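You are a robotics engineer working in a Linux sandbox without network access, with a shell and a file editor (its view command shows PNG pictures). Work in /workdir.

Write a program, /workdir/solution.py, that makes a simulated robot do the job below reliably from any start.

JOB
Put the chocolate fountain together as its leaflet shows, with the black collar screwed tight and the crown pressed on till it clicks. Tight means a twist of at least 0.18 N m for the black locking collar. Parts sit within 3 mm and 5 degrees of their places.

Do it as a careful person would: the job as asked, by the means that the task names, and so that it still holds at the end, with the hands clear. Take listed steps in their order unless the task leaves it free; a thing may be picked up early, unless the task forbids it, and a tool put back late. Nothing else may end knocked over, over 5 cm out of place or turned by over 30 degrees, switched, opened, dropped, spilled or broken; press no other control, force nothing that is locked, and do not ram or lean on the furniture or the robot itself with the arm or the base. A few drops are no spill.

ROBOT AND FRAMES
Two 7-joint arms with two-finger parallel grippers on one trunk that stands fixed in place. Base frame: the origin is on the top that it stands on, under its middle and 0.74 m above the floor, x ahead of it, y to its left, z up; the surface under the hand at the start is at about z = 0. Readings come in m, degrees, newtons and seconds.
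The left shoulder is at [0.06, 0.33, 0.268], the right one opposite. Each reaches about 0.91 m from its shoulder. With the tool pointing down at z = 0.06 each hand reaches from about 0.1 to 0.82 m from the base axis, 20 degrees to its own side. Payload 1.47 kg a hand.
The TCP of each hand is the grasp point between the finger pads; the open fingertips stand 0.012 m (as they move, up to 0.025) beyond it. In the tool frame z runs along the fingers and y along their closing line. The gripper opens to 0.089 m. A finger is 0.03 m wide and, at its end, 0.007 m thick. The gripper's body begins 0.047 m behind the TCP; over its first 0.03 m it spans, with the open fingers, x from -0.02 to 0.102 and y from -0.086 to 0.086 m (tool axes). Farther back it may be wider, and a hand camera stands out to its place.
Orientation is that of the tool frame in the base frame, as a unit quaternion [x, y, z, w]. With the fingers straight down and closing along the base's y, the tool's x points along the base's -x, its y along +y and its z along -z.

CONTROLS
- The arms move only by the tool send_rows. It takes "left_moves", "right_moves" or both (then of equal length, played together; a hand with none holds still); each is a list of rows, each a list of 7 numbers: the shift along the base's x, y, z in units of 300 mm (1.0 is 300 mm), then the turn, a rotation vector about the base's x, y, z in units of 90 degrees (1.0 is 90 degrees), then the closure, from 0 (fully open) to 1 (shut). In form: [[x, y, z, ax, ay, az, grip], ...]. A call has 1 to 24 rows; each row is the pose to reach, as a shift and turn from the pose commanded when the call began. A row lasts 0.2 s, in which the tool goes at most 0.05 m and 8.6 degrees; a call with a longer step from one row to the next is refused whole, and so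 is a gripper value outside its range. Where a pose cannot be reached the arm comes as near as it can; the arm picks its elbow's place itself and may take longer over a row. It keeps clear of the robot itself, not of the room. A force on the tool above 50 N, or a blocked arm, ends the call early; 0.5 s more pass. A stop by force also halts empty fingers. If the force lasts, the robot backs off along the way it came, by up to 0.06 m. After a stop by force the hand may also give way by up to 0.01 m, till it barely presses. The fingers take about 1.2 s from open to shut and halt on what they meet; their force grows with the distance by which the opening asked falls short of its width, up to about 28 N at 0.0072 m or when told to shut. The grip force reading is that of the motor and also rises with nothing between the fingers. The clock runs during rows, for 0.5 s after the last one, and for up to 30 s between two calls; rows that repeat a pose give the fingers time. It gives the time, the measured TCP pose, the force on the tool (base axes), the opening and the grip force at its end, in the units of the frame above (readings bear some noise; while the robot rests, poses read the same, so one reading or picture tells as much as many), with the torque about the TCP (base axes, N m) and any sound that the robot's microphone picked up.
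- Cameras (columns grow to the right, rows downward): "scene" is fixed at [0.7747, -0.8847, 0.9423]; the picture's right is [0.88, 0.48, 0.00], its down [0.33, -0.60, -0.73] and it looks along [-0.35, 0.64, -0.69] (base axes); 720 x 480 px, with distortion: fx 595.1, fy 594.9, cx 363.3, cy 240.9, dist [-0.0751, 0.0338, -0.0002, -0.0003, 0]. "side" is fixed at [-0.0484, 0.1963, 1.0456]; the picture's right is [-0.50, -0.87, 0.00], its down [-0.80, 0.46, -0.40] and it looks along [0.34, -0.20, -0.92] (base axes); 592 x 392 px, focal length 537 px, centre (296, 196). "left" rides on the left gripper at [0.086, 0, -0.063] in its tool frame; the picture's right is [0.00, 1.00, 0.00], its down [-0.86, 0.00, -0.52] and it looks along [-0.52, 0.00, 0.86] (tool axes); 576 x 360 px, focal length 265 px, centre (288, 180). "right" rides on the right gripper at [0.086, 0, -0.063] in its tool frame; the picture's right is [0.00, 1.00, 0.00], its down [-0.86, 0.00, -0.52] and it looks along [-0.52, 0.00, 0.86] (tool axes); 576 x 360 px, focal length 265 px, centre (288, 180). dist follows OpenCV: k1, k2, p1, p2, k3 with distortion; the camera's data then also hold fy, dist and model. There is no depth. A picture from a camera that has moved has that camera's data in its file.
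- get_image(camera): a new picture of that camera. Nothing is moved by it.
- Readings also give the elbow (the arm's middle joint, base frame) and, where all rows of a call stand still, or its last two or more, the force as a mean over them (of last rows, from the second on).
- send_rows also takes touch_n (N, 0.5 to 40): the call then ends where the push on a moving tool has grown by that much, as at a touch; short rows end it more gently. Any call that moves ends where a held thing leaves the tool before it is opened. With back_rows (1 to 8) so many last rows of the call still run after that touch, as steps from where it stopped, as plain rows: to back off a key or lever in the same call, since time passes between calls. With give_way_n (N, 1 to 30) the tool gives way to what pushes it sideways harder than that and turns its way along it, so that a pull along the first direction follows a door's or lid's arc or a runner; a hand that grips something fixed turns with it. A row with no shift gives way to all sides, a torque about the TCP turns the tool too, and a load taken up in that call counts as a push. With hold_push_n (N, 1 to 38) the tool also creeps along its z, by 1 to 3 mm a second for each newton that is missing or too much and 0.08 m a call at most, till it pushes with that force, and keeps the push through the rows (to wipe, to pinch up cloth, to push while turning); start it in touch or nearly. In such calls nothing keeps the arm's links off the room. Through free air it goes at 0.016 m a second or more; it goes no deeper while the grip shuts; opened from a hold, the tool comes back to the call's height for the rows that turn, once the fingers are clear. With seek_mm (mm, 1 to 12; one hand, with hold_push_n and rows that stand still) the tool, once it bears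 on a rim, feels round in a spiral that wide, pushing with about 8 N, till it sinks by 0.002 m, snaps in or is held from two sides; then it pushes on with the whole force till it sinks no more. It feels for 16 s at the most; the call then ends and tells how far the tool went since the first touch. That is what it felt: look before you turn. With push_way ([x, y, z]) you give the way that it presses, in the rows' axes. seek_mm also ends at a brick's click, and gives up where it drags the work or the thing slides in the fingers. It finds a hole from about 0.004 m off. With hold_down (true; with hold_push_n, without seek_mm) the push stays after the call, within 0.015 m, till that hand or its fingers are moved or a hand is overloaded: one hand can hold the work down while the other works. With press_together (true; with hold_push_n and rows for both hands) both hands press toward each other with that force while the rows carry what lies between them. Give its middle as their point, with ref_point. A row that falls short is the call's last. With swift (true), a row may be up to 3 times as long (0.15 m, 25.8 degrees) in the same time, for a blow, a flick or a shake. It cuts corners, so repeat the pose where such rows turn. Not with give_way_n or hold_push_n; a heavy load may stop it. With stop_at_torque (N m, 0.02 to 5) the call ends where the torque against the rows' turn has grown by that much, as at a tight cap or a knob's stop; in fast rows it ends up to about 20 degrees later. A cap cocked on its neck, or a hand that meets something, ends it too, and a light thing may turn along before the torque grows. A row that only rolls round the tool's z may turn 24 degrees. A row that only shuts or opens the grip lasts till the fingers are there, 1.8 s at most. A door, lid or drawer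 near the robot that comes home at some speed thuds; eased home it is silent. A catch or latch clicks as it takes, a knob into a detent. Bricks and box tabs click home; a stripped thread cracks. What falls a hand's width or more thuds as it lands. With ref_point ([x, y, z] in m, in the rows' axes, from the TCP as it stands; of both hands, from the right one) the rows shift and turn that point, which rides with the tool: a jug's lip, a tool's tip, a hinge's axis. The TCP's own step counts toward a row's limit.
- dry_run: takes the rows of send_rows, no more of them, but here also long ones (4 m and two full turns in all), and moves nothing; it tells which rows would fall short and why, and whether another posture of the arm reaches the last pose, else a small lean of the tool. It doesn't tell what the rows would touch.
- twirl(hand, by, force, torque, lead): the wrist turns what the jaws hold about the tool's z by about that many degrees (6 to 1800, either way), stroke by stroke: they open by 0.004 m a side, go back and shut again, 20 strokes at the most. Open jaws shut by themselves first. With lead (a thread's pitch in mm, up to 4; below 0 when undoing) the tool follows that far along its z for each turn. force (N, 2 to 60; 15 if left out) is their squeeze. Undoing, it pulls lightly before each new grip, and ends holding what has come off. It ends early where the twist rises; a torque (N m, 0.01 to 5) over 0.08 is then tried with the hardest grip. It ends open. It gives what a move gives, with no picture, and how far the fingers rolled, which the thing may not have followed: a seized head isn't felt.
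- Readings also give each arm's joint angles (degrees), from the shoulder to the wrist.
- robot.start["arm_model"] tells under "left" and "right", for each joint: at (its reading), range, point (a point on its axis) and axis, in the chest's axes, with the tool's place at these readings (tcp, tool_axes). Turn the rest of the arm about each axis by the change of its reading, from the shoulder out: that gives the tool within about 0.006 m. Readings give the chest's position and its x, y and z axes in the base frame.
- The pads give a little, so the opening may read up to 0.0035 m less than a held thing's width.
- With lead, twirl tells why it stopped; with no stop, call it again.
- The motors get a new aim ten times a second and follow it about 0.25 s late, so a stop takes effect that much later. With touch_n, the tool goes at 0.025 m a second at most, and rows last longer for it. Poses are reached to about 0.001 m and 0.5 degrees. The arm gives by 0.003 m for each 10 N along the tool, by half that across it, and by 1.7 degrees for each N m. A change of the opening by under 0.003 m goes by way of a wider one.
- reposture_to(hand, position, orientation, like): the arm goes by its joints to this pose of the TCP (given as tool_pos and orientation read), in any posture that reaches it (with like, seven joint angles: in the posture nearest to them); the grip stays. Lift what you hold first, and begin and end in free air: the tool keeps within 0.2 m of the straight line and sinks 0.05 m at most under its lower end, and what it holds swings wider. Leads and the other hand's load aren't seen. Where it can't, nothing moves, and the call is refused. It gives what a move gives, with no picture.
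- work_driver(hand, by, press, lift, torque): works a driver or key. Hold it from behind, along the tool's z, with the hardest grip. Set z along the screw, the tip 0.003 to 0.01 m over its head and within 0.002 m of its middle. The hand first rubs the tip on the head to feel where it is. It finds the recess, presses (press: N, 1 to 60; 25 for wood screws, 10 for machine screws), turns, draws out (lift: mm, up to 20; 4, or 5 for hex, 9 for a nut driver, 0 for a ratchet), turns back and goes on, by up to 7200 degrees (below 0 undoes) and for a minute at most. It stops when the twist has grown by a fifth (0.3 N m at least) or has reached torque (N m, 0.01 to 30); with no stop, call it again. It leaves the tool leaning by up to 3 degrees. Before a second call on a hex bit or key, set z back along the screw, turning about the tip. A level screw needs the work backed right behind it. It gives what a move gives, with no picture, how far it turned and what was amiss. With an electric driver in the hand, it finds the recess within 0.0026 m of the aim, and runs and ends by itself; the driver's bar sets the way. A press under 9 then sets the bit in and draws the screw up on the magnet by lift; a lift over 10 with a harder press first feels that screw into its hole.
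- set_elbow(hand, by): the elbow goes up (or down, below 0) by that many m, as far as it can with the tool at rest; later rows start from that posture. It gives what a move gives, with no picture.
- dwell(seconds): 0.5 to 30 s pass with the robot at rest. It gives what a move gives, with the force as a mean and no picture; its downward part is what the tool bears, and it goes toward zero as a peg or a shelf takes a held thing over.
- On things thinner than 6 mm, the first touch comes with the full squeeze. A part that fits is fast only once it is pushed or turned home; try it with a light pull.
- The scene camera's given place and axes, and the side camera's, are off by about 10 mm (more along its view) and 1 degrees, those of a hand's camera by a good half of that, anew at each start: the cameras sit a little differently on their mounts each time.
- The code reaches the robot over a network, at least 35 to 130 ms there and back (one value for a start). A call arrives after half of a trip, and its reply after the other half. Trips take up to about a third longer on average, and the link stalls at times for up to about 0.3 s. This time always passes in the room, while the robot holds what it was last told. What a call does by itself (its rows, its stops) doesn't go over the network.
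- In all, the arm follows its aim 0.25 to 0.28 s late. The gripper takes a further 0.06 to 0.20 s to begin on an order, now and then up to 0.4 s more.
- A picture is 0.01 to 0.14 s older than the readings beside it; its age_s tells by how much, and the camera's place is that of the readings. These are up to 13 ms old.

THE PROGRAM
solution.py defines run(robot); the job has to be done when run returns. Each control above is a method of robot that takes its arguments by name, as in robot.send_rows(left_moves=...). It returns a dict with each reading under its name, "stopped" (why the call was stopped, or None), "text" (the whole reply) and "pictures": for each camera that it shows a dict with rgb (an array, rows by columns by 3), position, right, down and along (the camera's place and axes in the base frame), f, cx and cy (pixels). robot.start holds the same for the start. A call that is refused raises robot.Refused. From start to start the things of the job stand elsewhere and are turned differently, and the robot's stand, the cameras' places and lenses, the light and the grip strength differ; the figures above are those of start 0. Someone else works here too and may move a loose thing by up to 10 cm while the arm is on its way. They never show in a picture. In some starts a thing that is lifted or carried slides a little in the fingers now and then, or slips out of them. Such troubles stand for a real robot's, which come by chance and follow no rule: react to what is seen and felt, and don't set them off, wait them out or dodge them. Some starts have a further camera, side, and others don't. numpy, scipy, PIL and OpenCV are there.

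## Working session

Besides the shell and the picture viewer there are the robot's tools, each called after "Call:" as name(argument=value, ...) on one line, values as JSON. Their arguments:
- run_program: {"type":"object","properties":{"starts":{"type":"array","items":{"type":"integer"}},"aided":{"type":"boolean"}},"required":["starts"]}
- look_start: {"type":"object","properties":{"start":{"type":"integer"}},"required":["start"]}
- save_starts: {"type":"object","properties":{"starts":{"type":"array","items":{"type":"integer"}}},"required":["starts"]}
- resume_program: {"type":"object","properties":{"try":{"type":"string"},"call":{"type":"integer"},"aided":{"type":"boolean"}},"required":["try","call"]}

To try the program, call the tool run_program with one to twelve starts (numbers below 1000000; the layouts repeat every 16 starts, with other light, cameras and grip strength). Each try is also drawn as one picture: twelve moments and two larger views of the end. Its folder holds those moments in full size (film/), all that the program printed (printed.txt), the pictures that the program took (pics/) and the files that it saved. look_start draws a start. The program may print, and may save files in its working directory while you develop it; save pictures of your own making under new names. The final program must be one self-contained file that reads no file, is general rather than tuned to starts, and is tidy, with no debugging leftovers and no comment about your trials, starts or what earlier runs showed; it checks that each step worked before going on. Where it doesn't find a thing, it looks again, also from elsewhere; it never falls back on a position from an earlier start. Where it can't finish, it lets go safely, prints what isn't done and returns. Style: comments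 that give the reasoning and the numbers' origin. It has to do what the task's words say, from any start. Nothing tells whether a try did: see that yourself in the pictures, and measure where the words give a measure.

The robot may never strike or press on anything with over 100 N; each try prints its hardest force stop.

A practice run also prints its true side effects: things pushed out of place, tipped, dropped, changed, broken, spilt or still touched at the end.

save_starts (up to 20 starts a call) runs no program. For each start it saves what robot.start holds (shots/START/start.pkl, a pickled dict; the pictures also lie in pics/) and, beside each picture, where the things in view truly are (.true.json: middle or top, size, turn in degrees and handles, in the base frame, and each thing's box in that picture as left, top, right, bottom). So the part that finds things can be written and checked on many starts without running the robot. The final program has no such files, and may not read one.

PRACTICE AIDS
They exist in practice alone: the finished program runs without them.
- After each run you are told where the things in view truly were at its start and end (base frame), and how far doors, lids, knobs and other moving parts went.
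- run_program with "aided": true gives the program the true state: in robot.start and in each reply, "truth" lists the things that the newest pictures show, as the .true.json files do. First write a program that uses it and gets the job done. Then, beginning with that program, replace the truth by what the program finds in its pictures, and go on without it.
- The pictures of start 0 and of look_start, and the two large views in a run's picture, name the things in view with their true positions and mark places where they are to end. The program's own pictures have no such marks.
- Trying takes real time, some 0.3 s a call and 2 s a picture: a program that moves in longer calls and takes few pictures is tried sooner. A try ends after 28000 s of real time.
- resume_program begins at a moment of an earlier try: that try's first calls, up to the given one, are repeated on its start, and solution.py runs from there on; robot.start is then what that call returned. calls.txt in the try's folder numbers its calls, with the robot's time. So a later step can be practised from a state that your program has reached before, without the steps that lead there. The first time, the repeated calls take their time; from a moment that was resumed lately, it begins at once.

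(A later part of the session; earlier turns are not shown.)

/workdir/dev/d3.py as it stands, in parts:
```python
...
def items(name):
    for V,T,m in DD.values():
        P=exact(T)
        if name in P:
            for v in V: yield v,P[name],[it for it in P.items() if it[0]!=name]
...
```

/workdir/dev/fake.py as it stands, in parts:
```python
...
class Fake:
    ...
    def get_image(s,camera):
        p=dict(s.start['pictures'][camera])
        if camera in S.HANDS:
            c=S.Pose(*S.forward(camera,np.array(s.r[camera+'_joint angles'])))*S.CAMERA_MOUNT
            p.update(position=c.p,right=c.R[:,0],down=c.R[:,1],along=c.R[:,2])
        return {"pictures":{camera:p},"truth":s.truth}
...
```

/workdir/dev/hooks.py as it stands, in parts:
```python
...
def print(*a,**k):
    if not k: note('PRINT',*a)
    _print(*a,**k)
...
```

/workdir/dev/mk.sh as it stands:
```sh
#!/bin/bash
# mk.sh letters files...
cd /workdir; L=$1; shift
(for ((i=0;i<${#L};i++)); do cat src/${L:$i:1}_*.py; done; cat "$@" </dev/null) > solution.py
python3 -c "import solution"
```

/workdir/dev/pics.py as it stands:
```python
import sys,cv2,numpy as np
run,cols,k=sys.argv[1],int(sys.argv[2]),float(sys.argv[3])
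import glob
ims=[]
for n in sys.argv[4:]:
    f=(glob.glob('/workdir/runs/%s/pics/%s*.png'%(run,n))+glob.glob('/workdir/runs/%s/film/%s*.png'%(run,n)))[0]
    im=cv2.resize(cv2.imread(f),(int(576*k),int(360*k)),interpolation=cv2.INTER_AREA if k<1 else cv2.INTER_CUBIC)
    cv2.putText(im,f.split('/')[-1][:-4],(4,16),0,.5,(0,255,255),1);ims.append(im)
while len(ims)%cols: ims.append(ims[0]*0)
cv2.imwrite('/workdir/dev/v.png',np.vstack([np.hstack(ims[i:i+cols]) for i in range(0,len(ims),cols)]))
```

View /workdir/dev/v137.png

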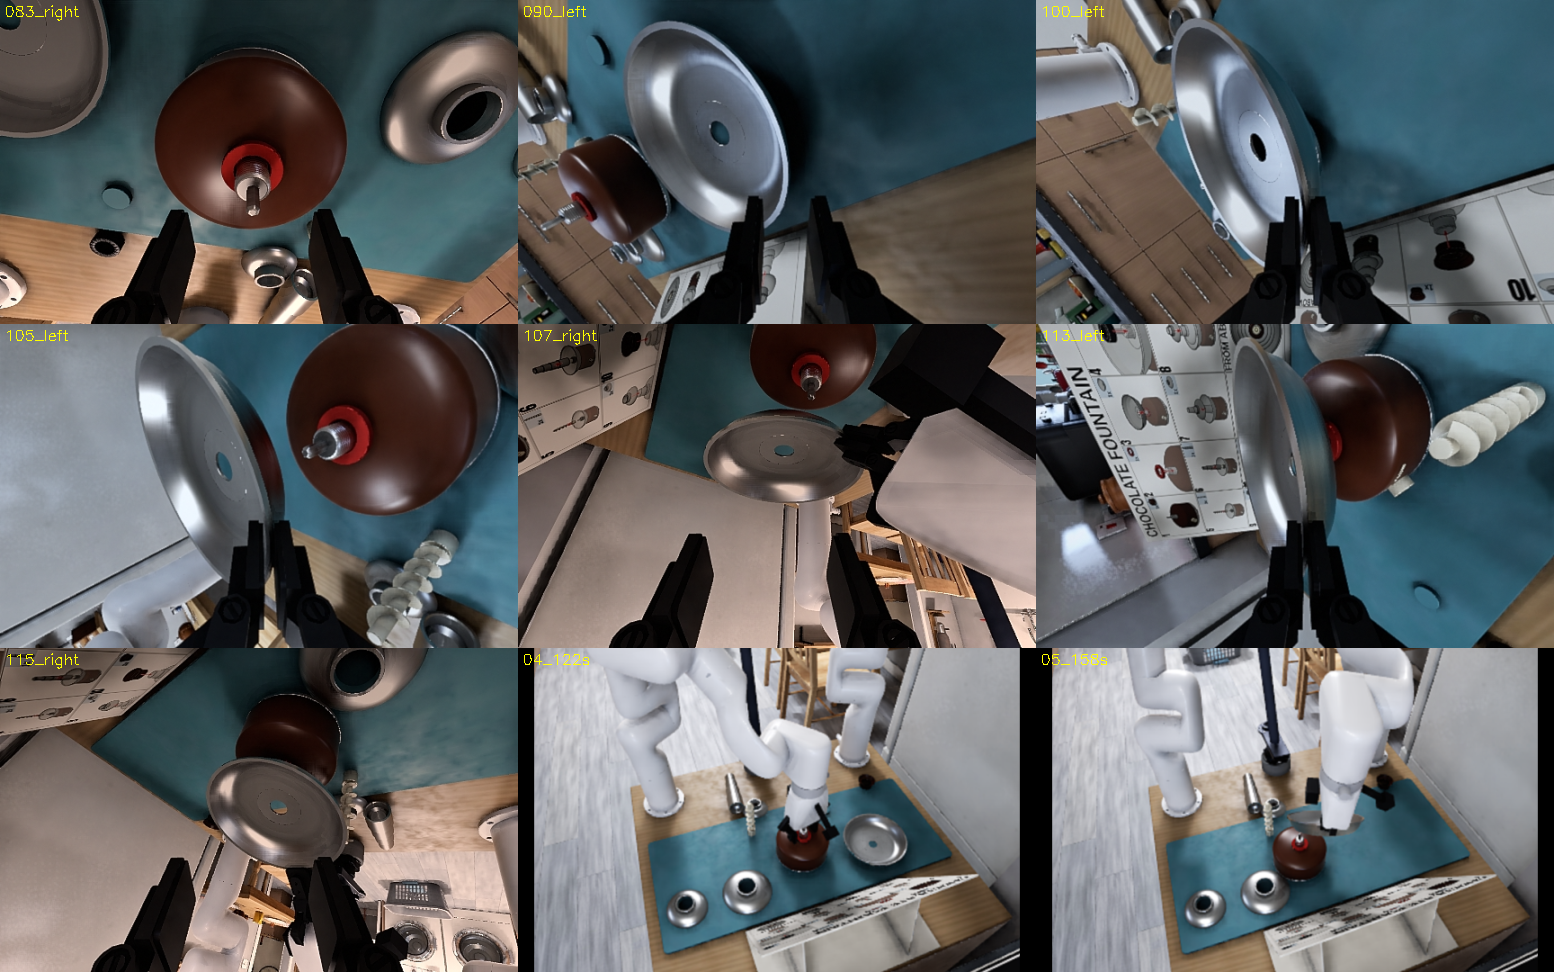

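View /workdir/dev/v129.png

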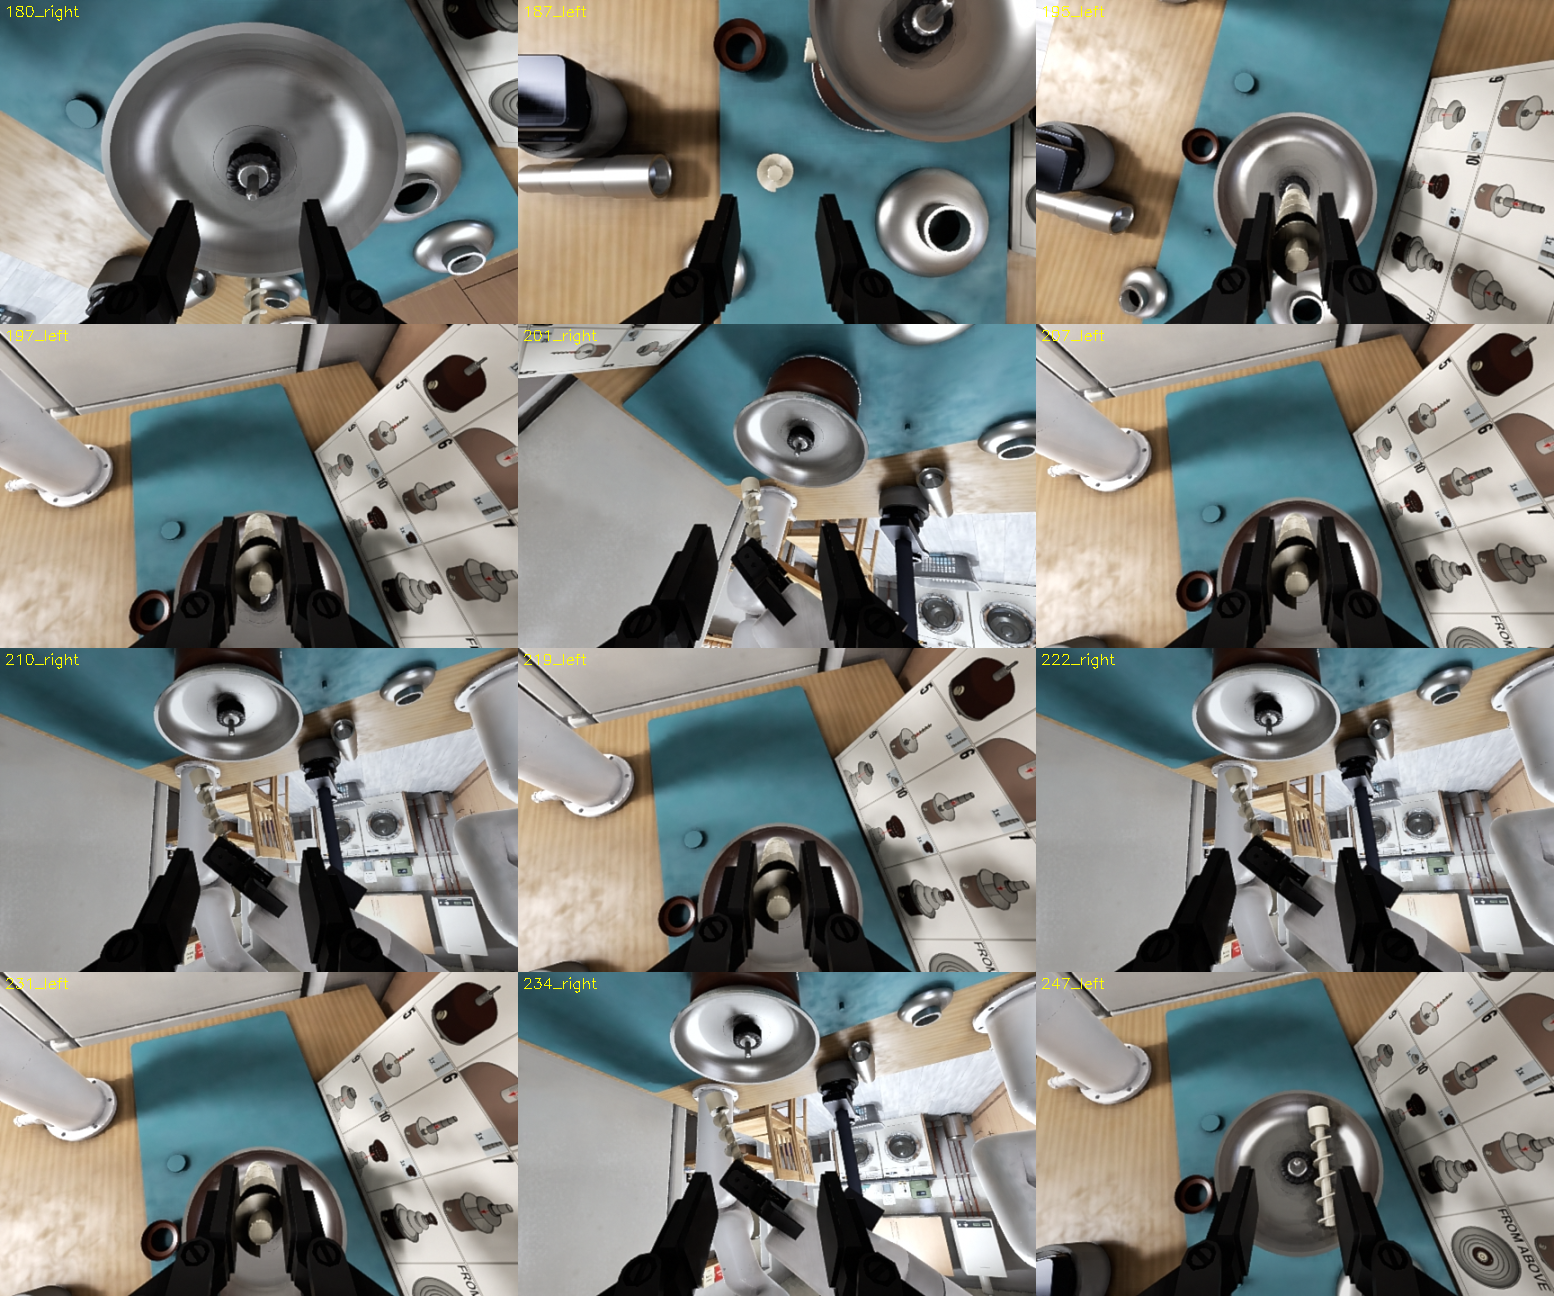

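```bash
cd /workdir && cat > dev/probe.py <<'E'
import numpy as np, json
def show(r):
    print({k:v for k,v in r.items() if k not in('pictures','text','truth','arm_model') and not k.startswith('chest') and 'joint' not in k and 'elbow' not in k})
def truth(r):
    t=r.get('truth') or [];t=t['things'] if isinstance(t,dict) else t
    print('; '.join('%s %s t%s'%(x['name'].split()[-1],x['centre'],x.get('tilt')) for x in t))
def run(robot):
    show(robot.start);print(robot.start.get('text','')[:600])
    for c in ('scene','side','left','right'):
        try: r=robot.get_image(camera=c)
        except robot.Refused: continue
        if c=='scene': truth(r)
E
cp dev/probe.py solution.py
```

```text
(no output)
```

Call:
resume_program(try="042_start127", call=367, aided=true)

```text
start 127: the program ran to its end; ended at 791 s after 4 calls; force stops 0; side effects: choc crown is still touched; picture: runs/043_start127/film.png
truly, at the start (base frame, m): red sealing ring middle [0.27, 0.077, 0.019], turned -90.0 degrees; steel chocolate basin middle [0.43, 0.152, 0.026], turned -90.0 degrees; cream auger middle [0.275, -0.158, 0.073], turned -90.0 degrees; stepped steel tower middle [0.221, -0.245, 0.084], turned -20.0 degrees; large steel tier middle [0.45, -0.223, 0.025], turned -90.0 degrees; medium steel tier middle [0.445, -0.376, 0.024], turned -90.0 degrees; small steel tier middle [0.238, -0.375, 0.023], turned -175.0 degrees; black locking collar middle [0.155, -0.133, 0.008], turned -34.0 degrees; brown crown cup middle [0.172, 0.056, 0.012], turned -83.0 degrees; chocolate fountain base middle [0.38, -0.048, 0.069], turned -90.0 degrees; teal fountain board middle [0.375, -0.048, 0.011], turned -90.0 degrees; chocolate fountain leaflet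 middle [0.644, -0.048, 0.133], turned -90.0 degrees
truly, at the end (base frame, m): steel chocolate basin middle [0.477, 0.133, 0.026], turned -64.0 degrees; cream auger middle [0.385, -0.048, 0.173], turned -77.0 degrees; stepped steel tower middle [0.386, -0.048, 0.165], turned -84.0 degrees; large steel tier middle [0.386, -0.048, 0.135], turned -66.0 degrees; medium steel tier middle [0.386, -0.048, 0.174], turned -64.0 degrees; small steel tier middle [0.235, -0.374, 0.023], turned -171.0 degrees; brown crown cup middle [0.386, -0.047, 0.242], turned -127.0 degrees; chocolate fountain base middle [0.38, -0.048, 0.069], turned -90.0 degrees; teal fountain board middle [0.375, -0.048, 0.011], turned -90.0 degrees; chocolate fountain leaflet middle [0.644, -0.048, 0.133], turned -90.0 degrees
{'stopped': "stopped in row 12 (right hand): the force on the tool changed by as much as was asked; the commanded pose now lies on the row's line, as far along as the tool got", 'clock': 790.2, 'left_tool_pos': [0.4734, 0.1147, 0.8038], 'left_orientation': [0.863, 0.073, 0.426, 0.263], 'left_wrist_force': [0.4, -0.1, 0.5], 'left_wrist_torque': [-0.03, 0.0, 0.01], 'left_finger_gap': 0.0559, 'left_grasp_force': 0.0, 'right_tool_pos': [0.3858, -0.0477, 0.2575], 'right_orientation': [0.383, 0.923, 0.011, -0.039], 'right_wrist_force': [-0.2, -0.1, -0.1], 'right_wrist_torque': [0.03, 0.06, 0.0], 'right_finger_gap': 0.053, 'right_grasp_force': 19.8, 'stopped in row 12 (right hand)': "the force on the tool changed by as much as was asked; the commanded pose now lies on the row's line, as far along as the tool got"}
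clock: 790.2
left_tool_pos: [0.4734, 0.1147, 0.8038]
left_orientation: [0.863, 0.073, 0.426, 0.263]
left_wrist_force: [0.4, -0.1, 0.5]
left_wrist_torque: [-0.03, 0.0, 0.01]
left_finger_gap: 0.0559
left_grasp_force: 0.0
left_joint angles: [33.2, -4.9, -4.3, 49.9, -2.1, 75.1, 37.8]
left_elbow: [0.0852, 0.3198, 0.5635]
right_tool_pos: [0.3858, -0.0477, 0.2575]
right_orientation: [0.383, 0.923, 0.011, -0.039]
right_wrist_force: [-0.2, -0.1, -0.1]
right_wrist_torque: [0.03, 0.06, 0.0]
right_finger_gap: 0.053
right_grasp_force: 19.8
right_joint angles: [33.0, -7.6, 5.4, 120.2, 5.6, 68.6, -98.8]
righ
ring [0.385, -0.048, 0.087] t0; basin [0.477, 0.133, 0.026] t0; auger [0.385, -0.048, 0.173] t0; tower [0.386, -0.048, 0.165] t1; tier [0.386, -0.048, 0.135] t0; tier [0.386, -0.048, 0.174] t0; tier [0.235, -0.374, 0.023] t0; collar [0.385, -0.048, 0.098] t0; cup [0.386, -0.047, 0.241] t8; base [0.38, -0.048, 0.069] t0; board [0.375, -0.048, 0.011] t0; leaflet [0.644, -0.048, 0.133] t0
```

Call:
resume_program(try="042_start137", call=76, aided=true)

```text
start 137: the program ran to its end; ended at 143 s after 4 calls; force stops 0; side effects: choc basin is still touched; picture: runs/044_start137/film.png
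truly, at the start (base frame, m): red sealing ring middle [0.27, 0.127, 0.019], turned -90.0 degrees; steel chocolate basin middle [0.43, 0.202, 0.026], turned -90.0 degrees; cream auger middle [0.275, -0.108, 0.073], turned -90.0 degrees; stepped steel tower middle [0.109, -0.118, 0.022], turned -102.0 degrees; large steel tier middle [0.45, -0.173, 0.025], turned -90.0 degrees; medium steel tier middle [0.445, -0.326, 0.024], turned -90.0 degrees; small steel tier middle [0.189, -0.071, 0.02], turned -69.0 degrees; black locking collar middle [0.184, 0.144, 0.008], turned -130.0 degrees; brown crown cup middle [0.213, 0.299, 0.021], turned 124.0 degrees; chocolate fountain base middle [0.38, 0.002, 0.069], turned -90.0 degrees; teal fountain board middle [0.375, 0.002, 0.011], turned -90.0 degrees; chocolate fountain leaflet middle [0.644, 0.002, 0.133], turned -90.0 degrees
truly, at the end (base frame, m): red sealing ring middle [0.385, 0.003, 0.087], turned -101.0 degrees; steel chocolate basin middle [0.429, 0.197, 0.038], turned -89.0 degrees; cream auger middle [0.275, -0.108, 0.073], turned -90.0 degrees; stepped steel tower middle [0.109, -0.118, 0.022], turned -102.0 degrees; large steel tier middle [0.45, -0.173, 0.025], turned -90.0 degrees; medium steel tier middle [0.445, -0.326, 0.024], turned -90.0 degrees; small steel tier middle [0.189, -0.071, 0.02], turned -69.0 degrees; black locking collar middle [0.184, 0.144, 0.008], turned -130.0 degrees; brown crown cup middle [0.213, 0.299, 0.021], turned 124.0 degrees; chocolate fountain base middle [0.38, 0.002, 0.069], turned -90.0 degrees; chocolate fountain leaflet middle [0.644, 0.002, 0.133], turned -90.0 degrees; teal fountain board middle [0.375, 0.002, 0.011], turned -90.0 degrees
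{'stopped': None, 'clock': 142.4, 'left_tool_pos': [0.4926, 0.2597, 0.0891], 'left_orientation': [0.367, 0.89, -0.251, -0.104], 'left_wrist_force': [0.2, -0.7, -0.7], 'left_wrist_torque': [0.06, -0.02, 0.0], 'left_finger_gap': 0.0125, 'left_grasp_force': 0.6, 'right_tool_pos': [0.4025, -0.4885, 0.6998], 'right_orientation': [0.819, -0.459, 0.342, -0.025], 'right_wrist_force': [0.3, -0.5, -1.2], 'right_wrist_torque': [0.0, -0.01, 0.02], 'right_finger_gap': 0.0576, 'right_grasp_force': 0.1}
clock: 142.4
left_tool_pos: [0.4926, 0.2597, 0.0891]
left_orientation: [0.367, 0.89, -0.251, -0.104]
left_wrist_force: [0.2, -0.7, -0.7]
left_wrist_torque: [0.06, -0.02, 0.0]
left_finger_gap: 0.0125
left_grasp_force: 0.6
left_joint angles: [43.4, 33.1, -51.5, 110.6, 43.4, 82.2, 106.4]
left_elbow: [0.2236, 0.2312, 0.4963]
right_tool_pos: [0.4025, -0.4885, 0.6998]
right_orientation: [0.819, -0.459, 0.342, -0.025]
right_wrist_force: [0.3, -0.5, -1.2]
right_wrist_torque: [0.0, -0.01, 0.02]
right_finger_gap: 0.0576
right_grasp_force: 0.1
right_joint angles: [-24.0, -20.5, -0.3, 70.8, -0.6, 89.6, 34
ring [0.385, 0.003, 0.087] t0; basin [0.431, 0.199, 0.038] t13; auger [0.275, -0.108, 0.073] t0; tower [0.109, -0.118, 0.022] t94; tier [0.45, -0.173, 0.025] t0; tier [0.445, -0.326, 0.024] t0; tier [0.189, -0.071, 0.02] t9; collar [0.184, 0.144, 0.008] t0; cup [0.213, 0.299, 0.021] t0; base [0.38, 0.002, 0.069] t0; leaflet [0.644, 0.002, 0.133] t0; board [0.375, 0.002, 0.011] t0
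```

Call:
resume_program(try="042_start137", call=77, aided=true)

```text
start 137: the program ran to its end; ended at 145 s after 4 calls; force stops 0; side effects: choc basin is still touched; picture: runs/045_start137/film.png
truly, at the start (base frame, m): red sealing ring middle [0.27, 0.127, 0.019], turned -90.0 degrees; steel chocolate basin middle [0.43, 0.202, 0.026], turned -90.0 degrees; cream auger middle [0.275, -0.108, 0.073], turned -90.0 degrees; stepped steel tower middle [0.109, -0.118, 0.022], turned -102.0 degrees; large steel tier middle [0.45, -0.173, 0.025], turned -90.0 degrees; medium steel tier middle [0.445, -0.326, 0.024], turned -90.0 degrees; small steel tier middle [0.189, -0.071, 0.02], turned -69.0 degrees; black locking collar middle [0.184, 0.144, 0.008], turned -130.0 degrees; brown crown cup middle [0.213, 0.299, 0.021], turned 124.0 degrees; chocolate fountain base middle [0.38, 0.002, 0.069], turned -90.0 degrees; teal fountain board middle [0.375, 0.002, 0.011], turned -90.0 degrees; chocolate fountain leaflet middle [0.644, 0.002, 0.133], turned -90.0 degrees
truly, at the end (base frame, m): red sealing ring middle [0.385, 0.003, 0.087], turned -101.0 degrees; steel chocolate basin middle [0.434, 0.202, 0.125], turned -86.0 degrees; cream auger middle [0.275, -0.108, 0.073], turned -90.0 degrees; stepped steel tower middle [0.109, -0.118, 0.022], turned -102.0 degrees; large steel tier middle [0.45, -0.173, 0.025], turned -90.0 degrees; medium steel tier middle [0.445, -0.326, 0.024], turned -90.0 degrees; small steel tier middle [0.189, -0.071, 0.02], turned -69.0 degrees; black locking collar middle [0.184, 0.144, 0.008], turned -130.0 degrees; brown crown cup middle [0.213, 0.299, 0.021], turned 124.0 degrees;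 chocolate fountain base middle [0.38, 0.002, 0.069], turned -90.0 degrees; chocolate fountain leaflet middle [0.644, 0.002, 0.133], turned -90.0 degrees; teal fountain board middle [0.375, 0.002, 0.011], turned -90.0 degrees
{'stopped': None, 'clock': 144.3, 'left_tool_pos': [0.4902, 0.2585, 0.1927], 'left_orientation': [0.368, 0.89, -0.248, -0.103], 'left_wrist_force': [-0.3, -0.9, -2.1], 'left_wrist_torque': [0.14, -0.12, 0.01], 'left_finger_gap': 0.0053, 'left_grasp_force': 27.6, 'right_tool_pos': [0.4025, -0.4883, 0.6997], 'right_orientation': [0.819, -0.459, 0.342, -0.025], 'right_wrist_force': [0.3, -0.5, -1.2], 'right_wrist_torque': [0.0, -0.01, 0.02], 'right_finger_gap': 0.0576, 'right_grasp_force': 0.1}
clock: 144.3
left_tool_pos: [0.4902, 0.2585, 0.1927]
left_orientation: [0.368, 0.89, -0.248, -0.103]
left_wrist_force: [-0.3, -0.9, -2.1]
left_wrist_torque: [0.14, -0.12, 0.01]
left_finger_gap: 0.0053
left_grasp_force: 27.6
left_joint angles: [47.1, 21.6, -56.0, 105.9, 34.3, 90.9, 115.5]
left_elbow: [0.1836, 0.2612, 0.5303]
right_tool_pos: [0.4025, -0.4883, 0.6997]
right_orientation: [0.819, -0.459, 0.342, -0.025]
right_wrist_force: [0.3, -0.5, -1.2]
right_wrist_torque: [0.0, -0.01, 0.02]
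right_finger_gap: 0.0576
right_grasp_force: 0.1
right_joint angles: [-24.0, -20.6, -0.3, 70.8, -0.6, 89.6,
ring [0.385, 0.003, 0.087] t0; basin [0.434, 0.203, 0.126] t26; auger [0.275, -0.108, 0.073] t0; tower [0.109, -0.118, 0.022] t94; tier [0.45, -0.173, 0.025] t0; tier [0.445, -0.326, 0.024] t0; tier [0.189, -0.071, 0.02] t9; collar [0.184, 0.144, 0.008] t0; cup [0.213, 0.299, 0.021] t0; base [0.38, 0.002, 0.069] t0; leaflet [0.644, 0.002, 0.133] t0; board [0.375, 0.002, 0.011] t0
```

Call:
resume_program(try="042_start137", call=78, aided=true)

```text
start 137: the program ran to its end; ended at 147 s after 4 calls; force stops 0; side effects: choc basin is still touched; picture: runs/046_start137/film.png
truly, at the start (base frame, m): red sealing ring middle [0.27, 0.127, 0.019], turned -90.0 degrees; steel chocolate basin middle [0.43, 0.202, 0.026], turned -90.0 degrees; cream auger middle [0.275, -0.108, 0.073], turned -90.0 degrees; stepped steel tower middle [0.109, -0.118, 0.022], turned -102.0 degrees; large steel tier middle [0.45, -0.173, 0.025], turned -90.0 degrees; medium steel tier middle [0.445, -0.326, 0.024], turned -90.0 degrees; small steel tier middle [0.189, -0.071, 0.02], turned -69.0 degrees; black locking collar middle [0.184, 0.144, 0.008], turned -130.0 degrees; brown crown cup middle [0.213, 0.299, 0.021], turned 124.0 degrees; chocolate fountain base middle [0.38, 0.002, 0.069], turned -90.0 degrees; teal fountain board middle [0.375, 0.002, 0.011], turned -90.0 degrees; chocolate fountain leaflet middle [0.644, 0.002, 0.133], turned -90.0 degrees
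truly, at the end (base frame, m): red sealing ring middle [0.399, -0.033, 0.087], turned -128.0 degrees; steel chocolate basin middle [0.361, 0.049, 0.13], turned -118.0 degrees; cream auger middle [0.275, -0.109, 0.073], turned -90.0 degrees; stepped steel tower middle [0.109, -0.118, 0.021], turned -102.0 degrees; large steel tier middle [0.45, -0.174, 0.025], turned -90.0 degrees; medium steel tier middle [0.445, -0.327, 0.024], turned -90.0 degrees; small steel tier middle [0.188, -0.071, 0.02], turned -70.0 degrees; black locking collar middle [0.184, 0.144, 0.008], turned -130.0 degrees; brown crown cup middle [0.213, 0.298, 0.021], turned 124.0 degrees; chocolate fountain base middle [0.395, -0.031, 0.069], turned -117.0 degrees; teal fountain board middle [0.375, 0.001, 0.011], turned -90.0 degrees; chocolate fountain leaflet middle [0.644, 0.002, 0.133], turned -90.0 degrees
{'stopped': None, 'clock': 146.6, 'left_tool_pos': [0.4448, 0.067, 0.1966], 'left_orientation': [0.372, 0.887, -0.253, -0.106], 'left_wrist_force': [-0.3, 2.6, 0.5], 'left_wrist_torque': [0.15, 0.03, -0.18], 'left_finger_gap': 0.0033, 'left_grasp_force': 26.2, 'right_tool_pos': [0.4024, -0.4884, 0.6998], 'right_orientation': [0.819, -0.459, 0.342, -0.025], 'right_wrist_force': [0.3, -0.5, -1.2], 'right_wrist_torque': [0.0, -0.01, 0.02], 'right_finger_gap': 0.0576, 'right_grasp_force': 0.1}
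clock: 146.6
left_tool_pos: [0.4448, 0.067, 0.1966]
left_orientation: [0.372, 0.887, -0.253, -0.106]
left_wrist_force: [-0.3, 2.6, 0.5]
left_wrist_torque: [0.15, 0.03, -0.18]
left_finger_gap: 0.0033
left_grasp_force: 26.2
left_joint angles: [65.5, 15.5, -49.0, 110.6, 39.5, 80.4, 136.0]
left_elbow: [0.1416, 0.2452, 0.5413]
right_tool_pos: [0.4024, -0.4884, 0.6998]
right_orientation: [0.819, -0.459, 0.342, -0.025]
right_wrist_force: [0.3, -0.5, -1.2]
right_wrist_torque: [0.0, -0.01, 0.02]
right_finger_gap: 0.0576
right_grasp_force: 0.1
right_joint angles: [-24.0, -20.6, -0.3, 70.8, -0.6, 89.6, 3
ring [0.399, -0.033, 0.087] t0; basin [0.361, 0.049, 0.13] t33; auger [0.275, -0.109, 0.073] t0; tower [0.109, -0.118, 0.021] t94; tier [0.45, -0.174, 0.025] t0; tier [0.445, -0.327, 0.024] t0; tier [0.188, -0.071, 0.02] t9; collar [0.184, 0.144, 0.008] t0; cup [0.213, 0.298, 0.021] t0; base [0.395, -0.031, 0.069] t0; board [0.375, 0.001, 0.011] t0; leaflet [0.644, 0.002, 0.133] t0
```

```bash
cd /workdir; dev/mk.sh abcdefgh; python3 dev/pics.py 042_start127 3 0.9 394 400 409 432 437 458 463 484 689 ; grep -h -A9 "press$" runs/040_start10[3-6]/log.txt | cut -c1-200 | head -50
```

```text
(no output)
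```

View /workdir/dev/v.png

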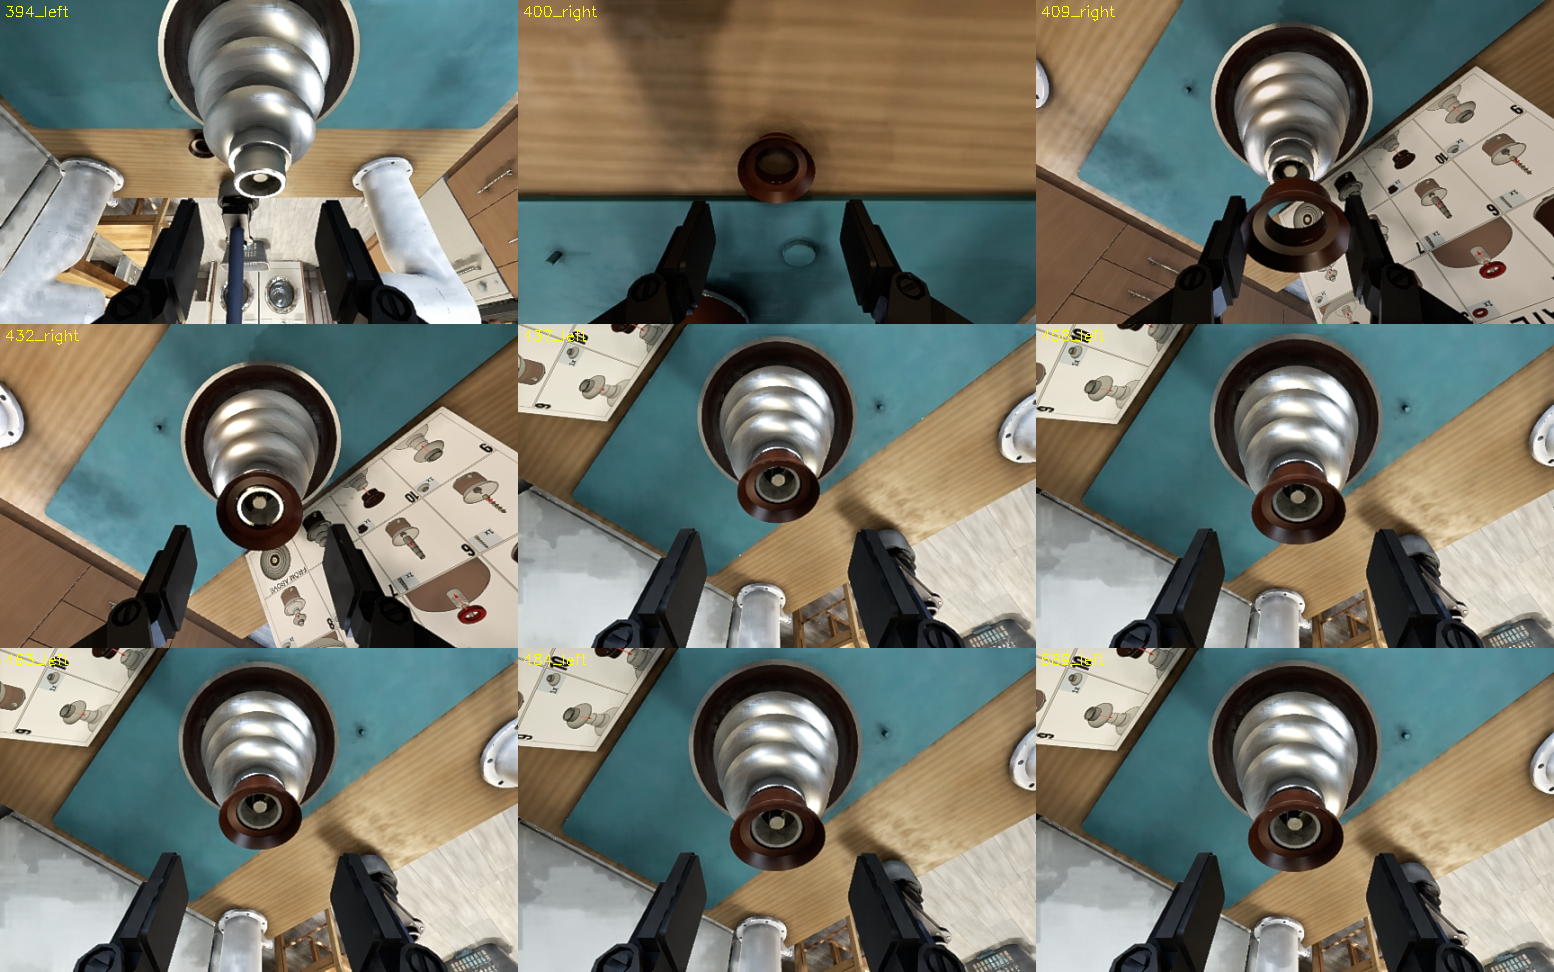

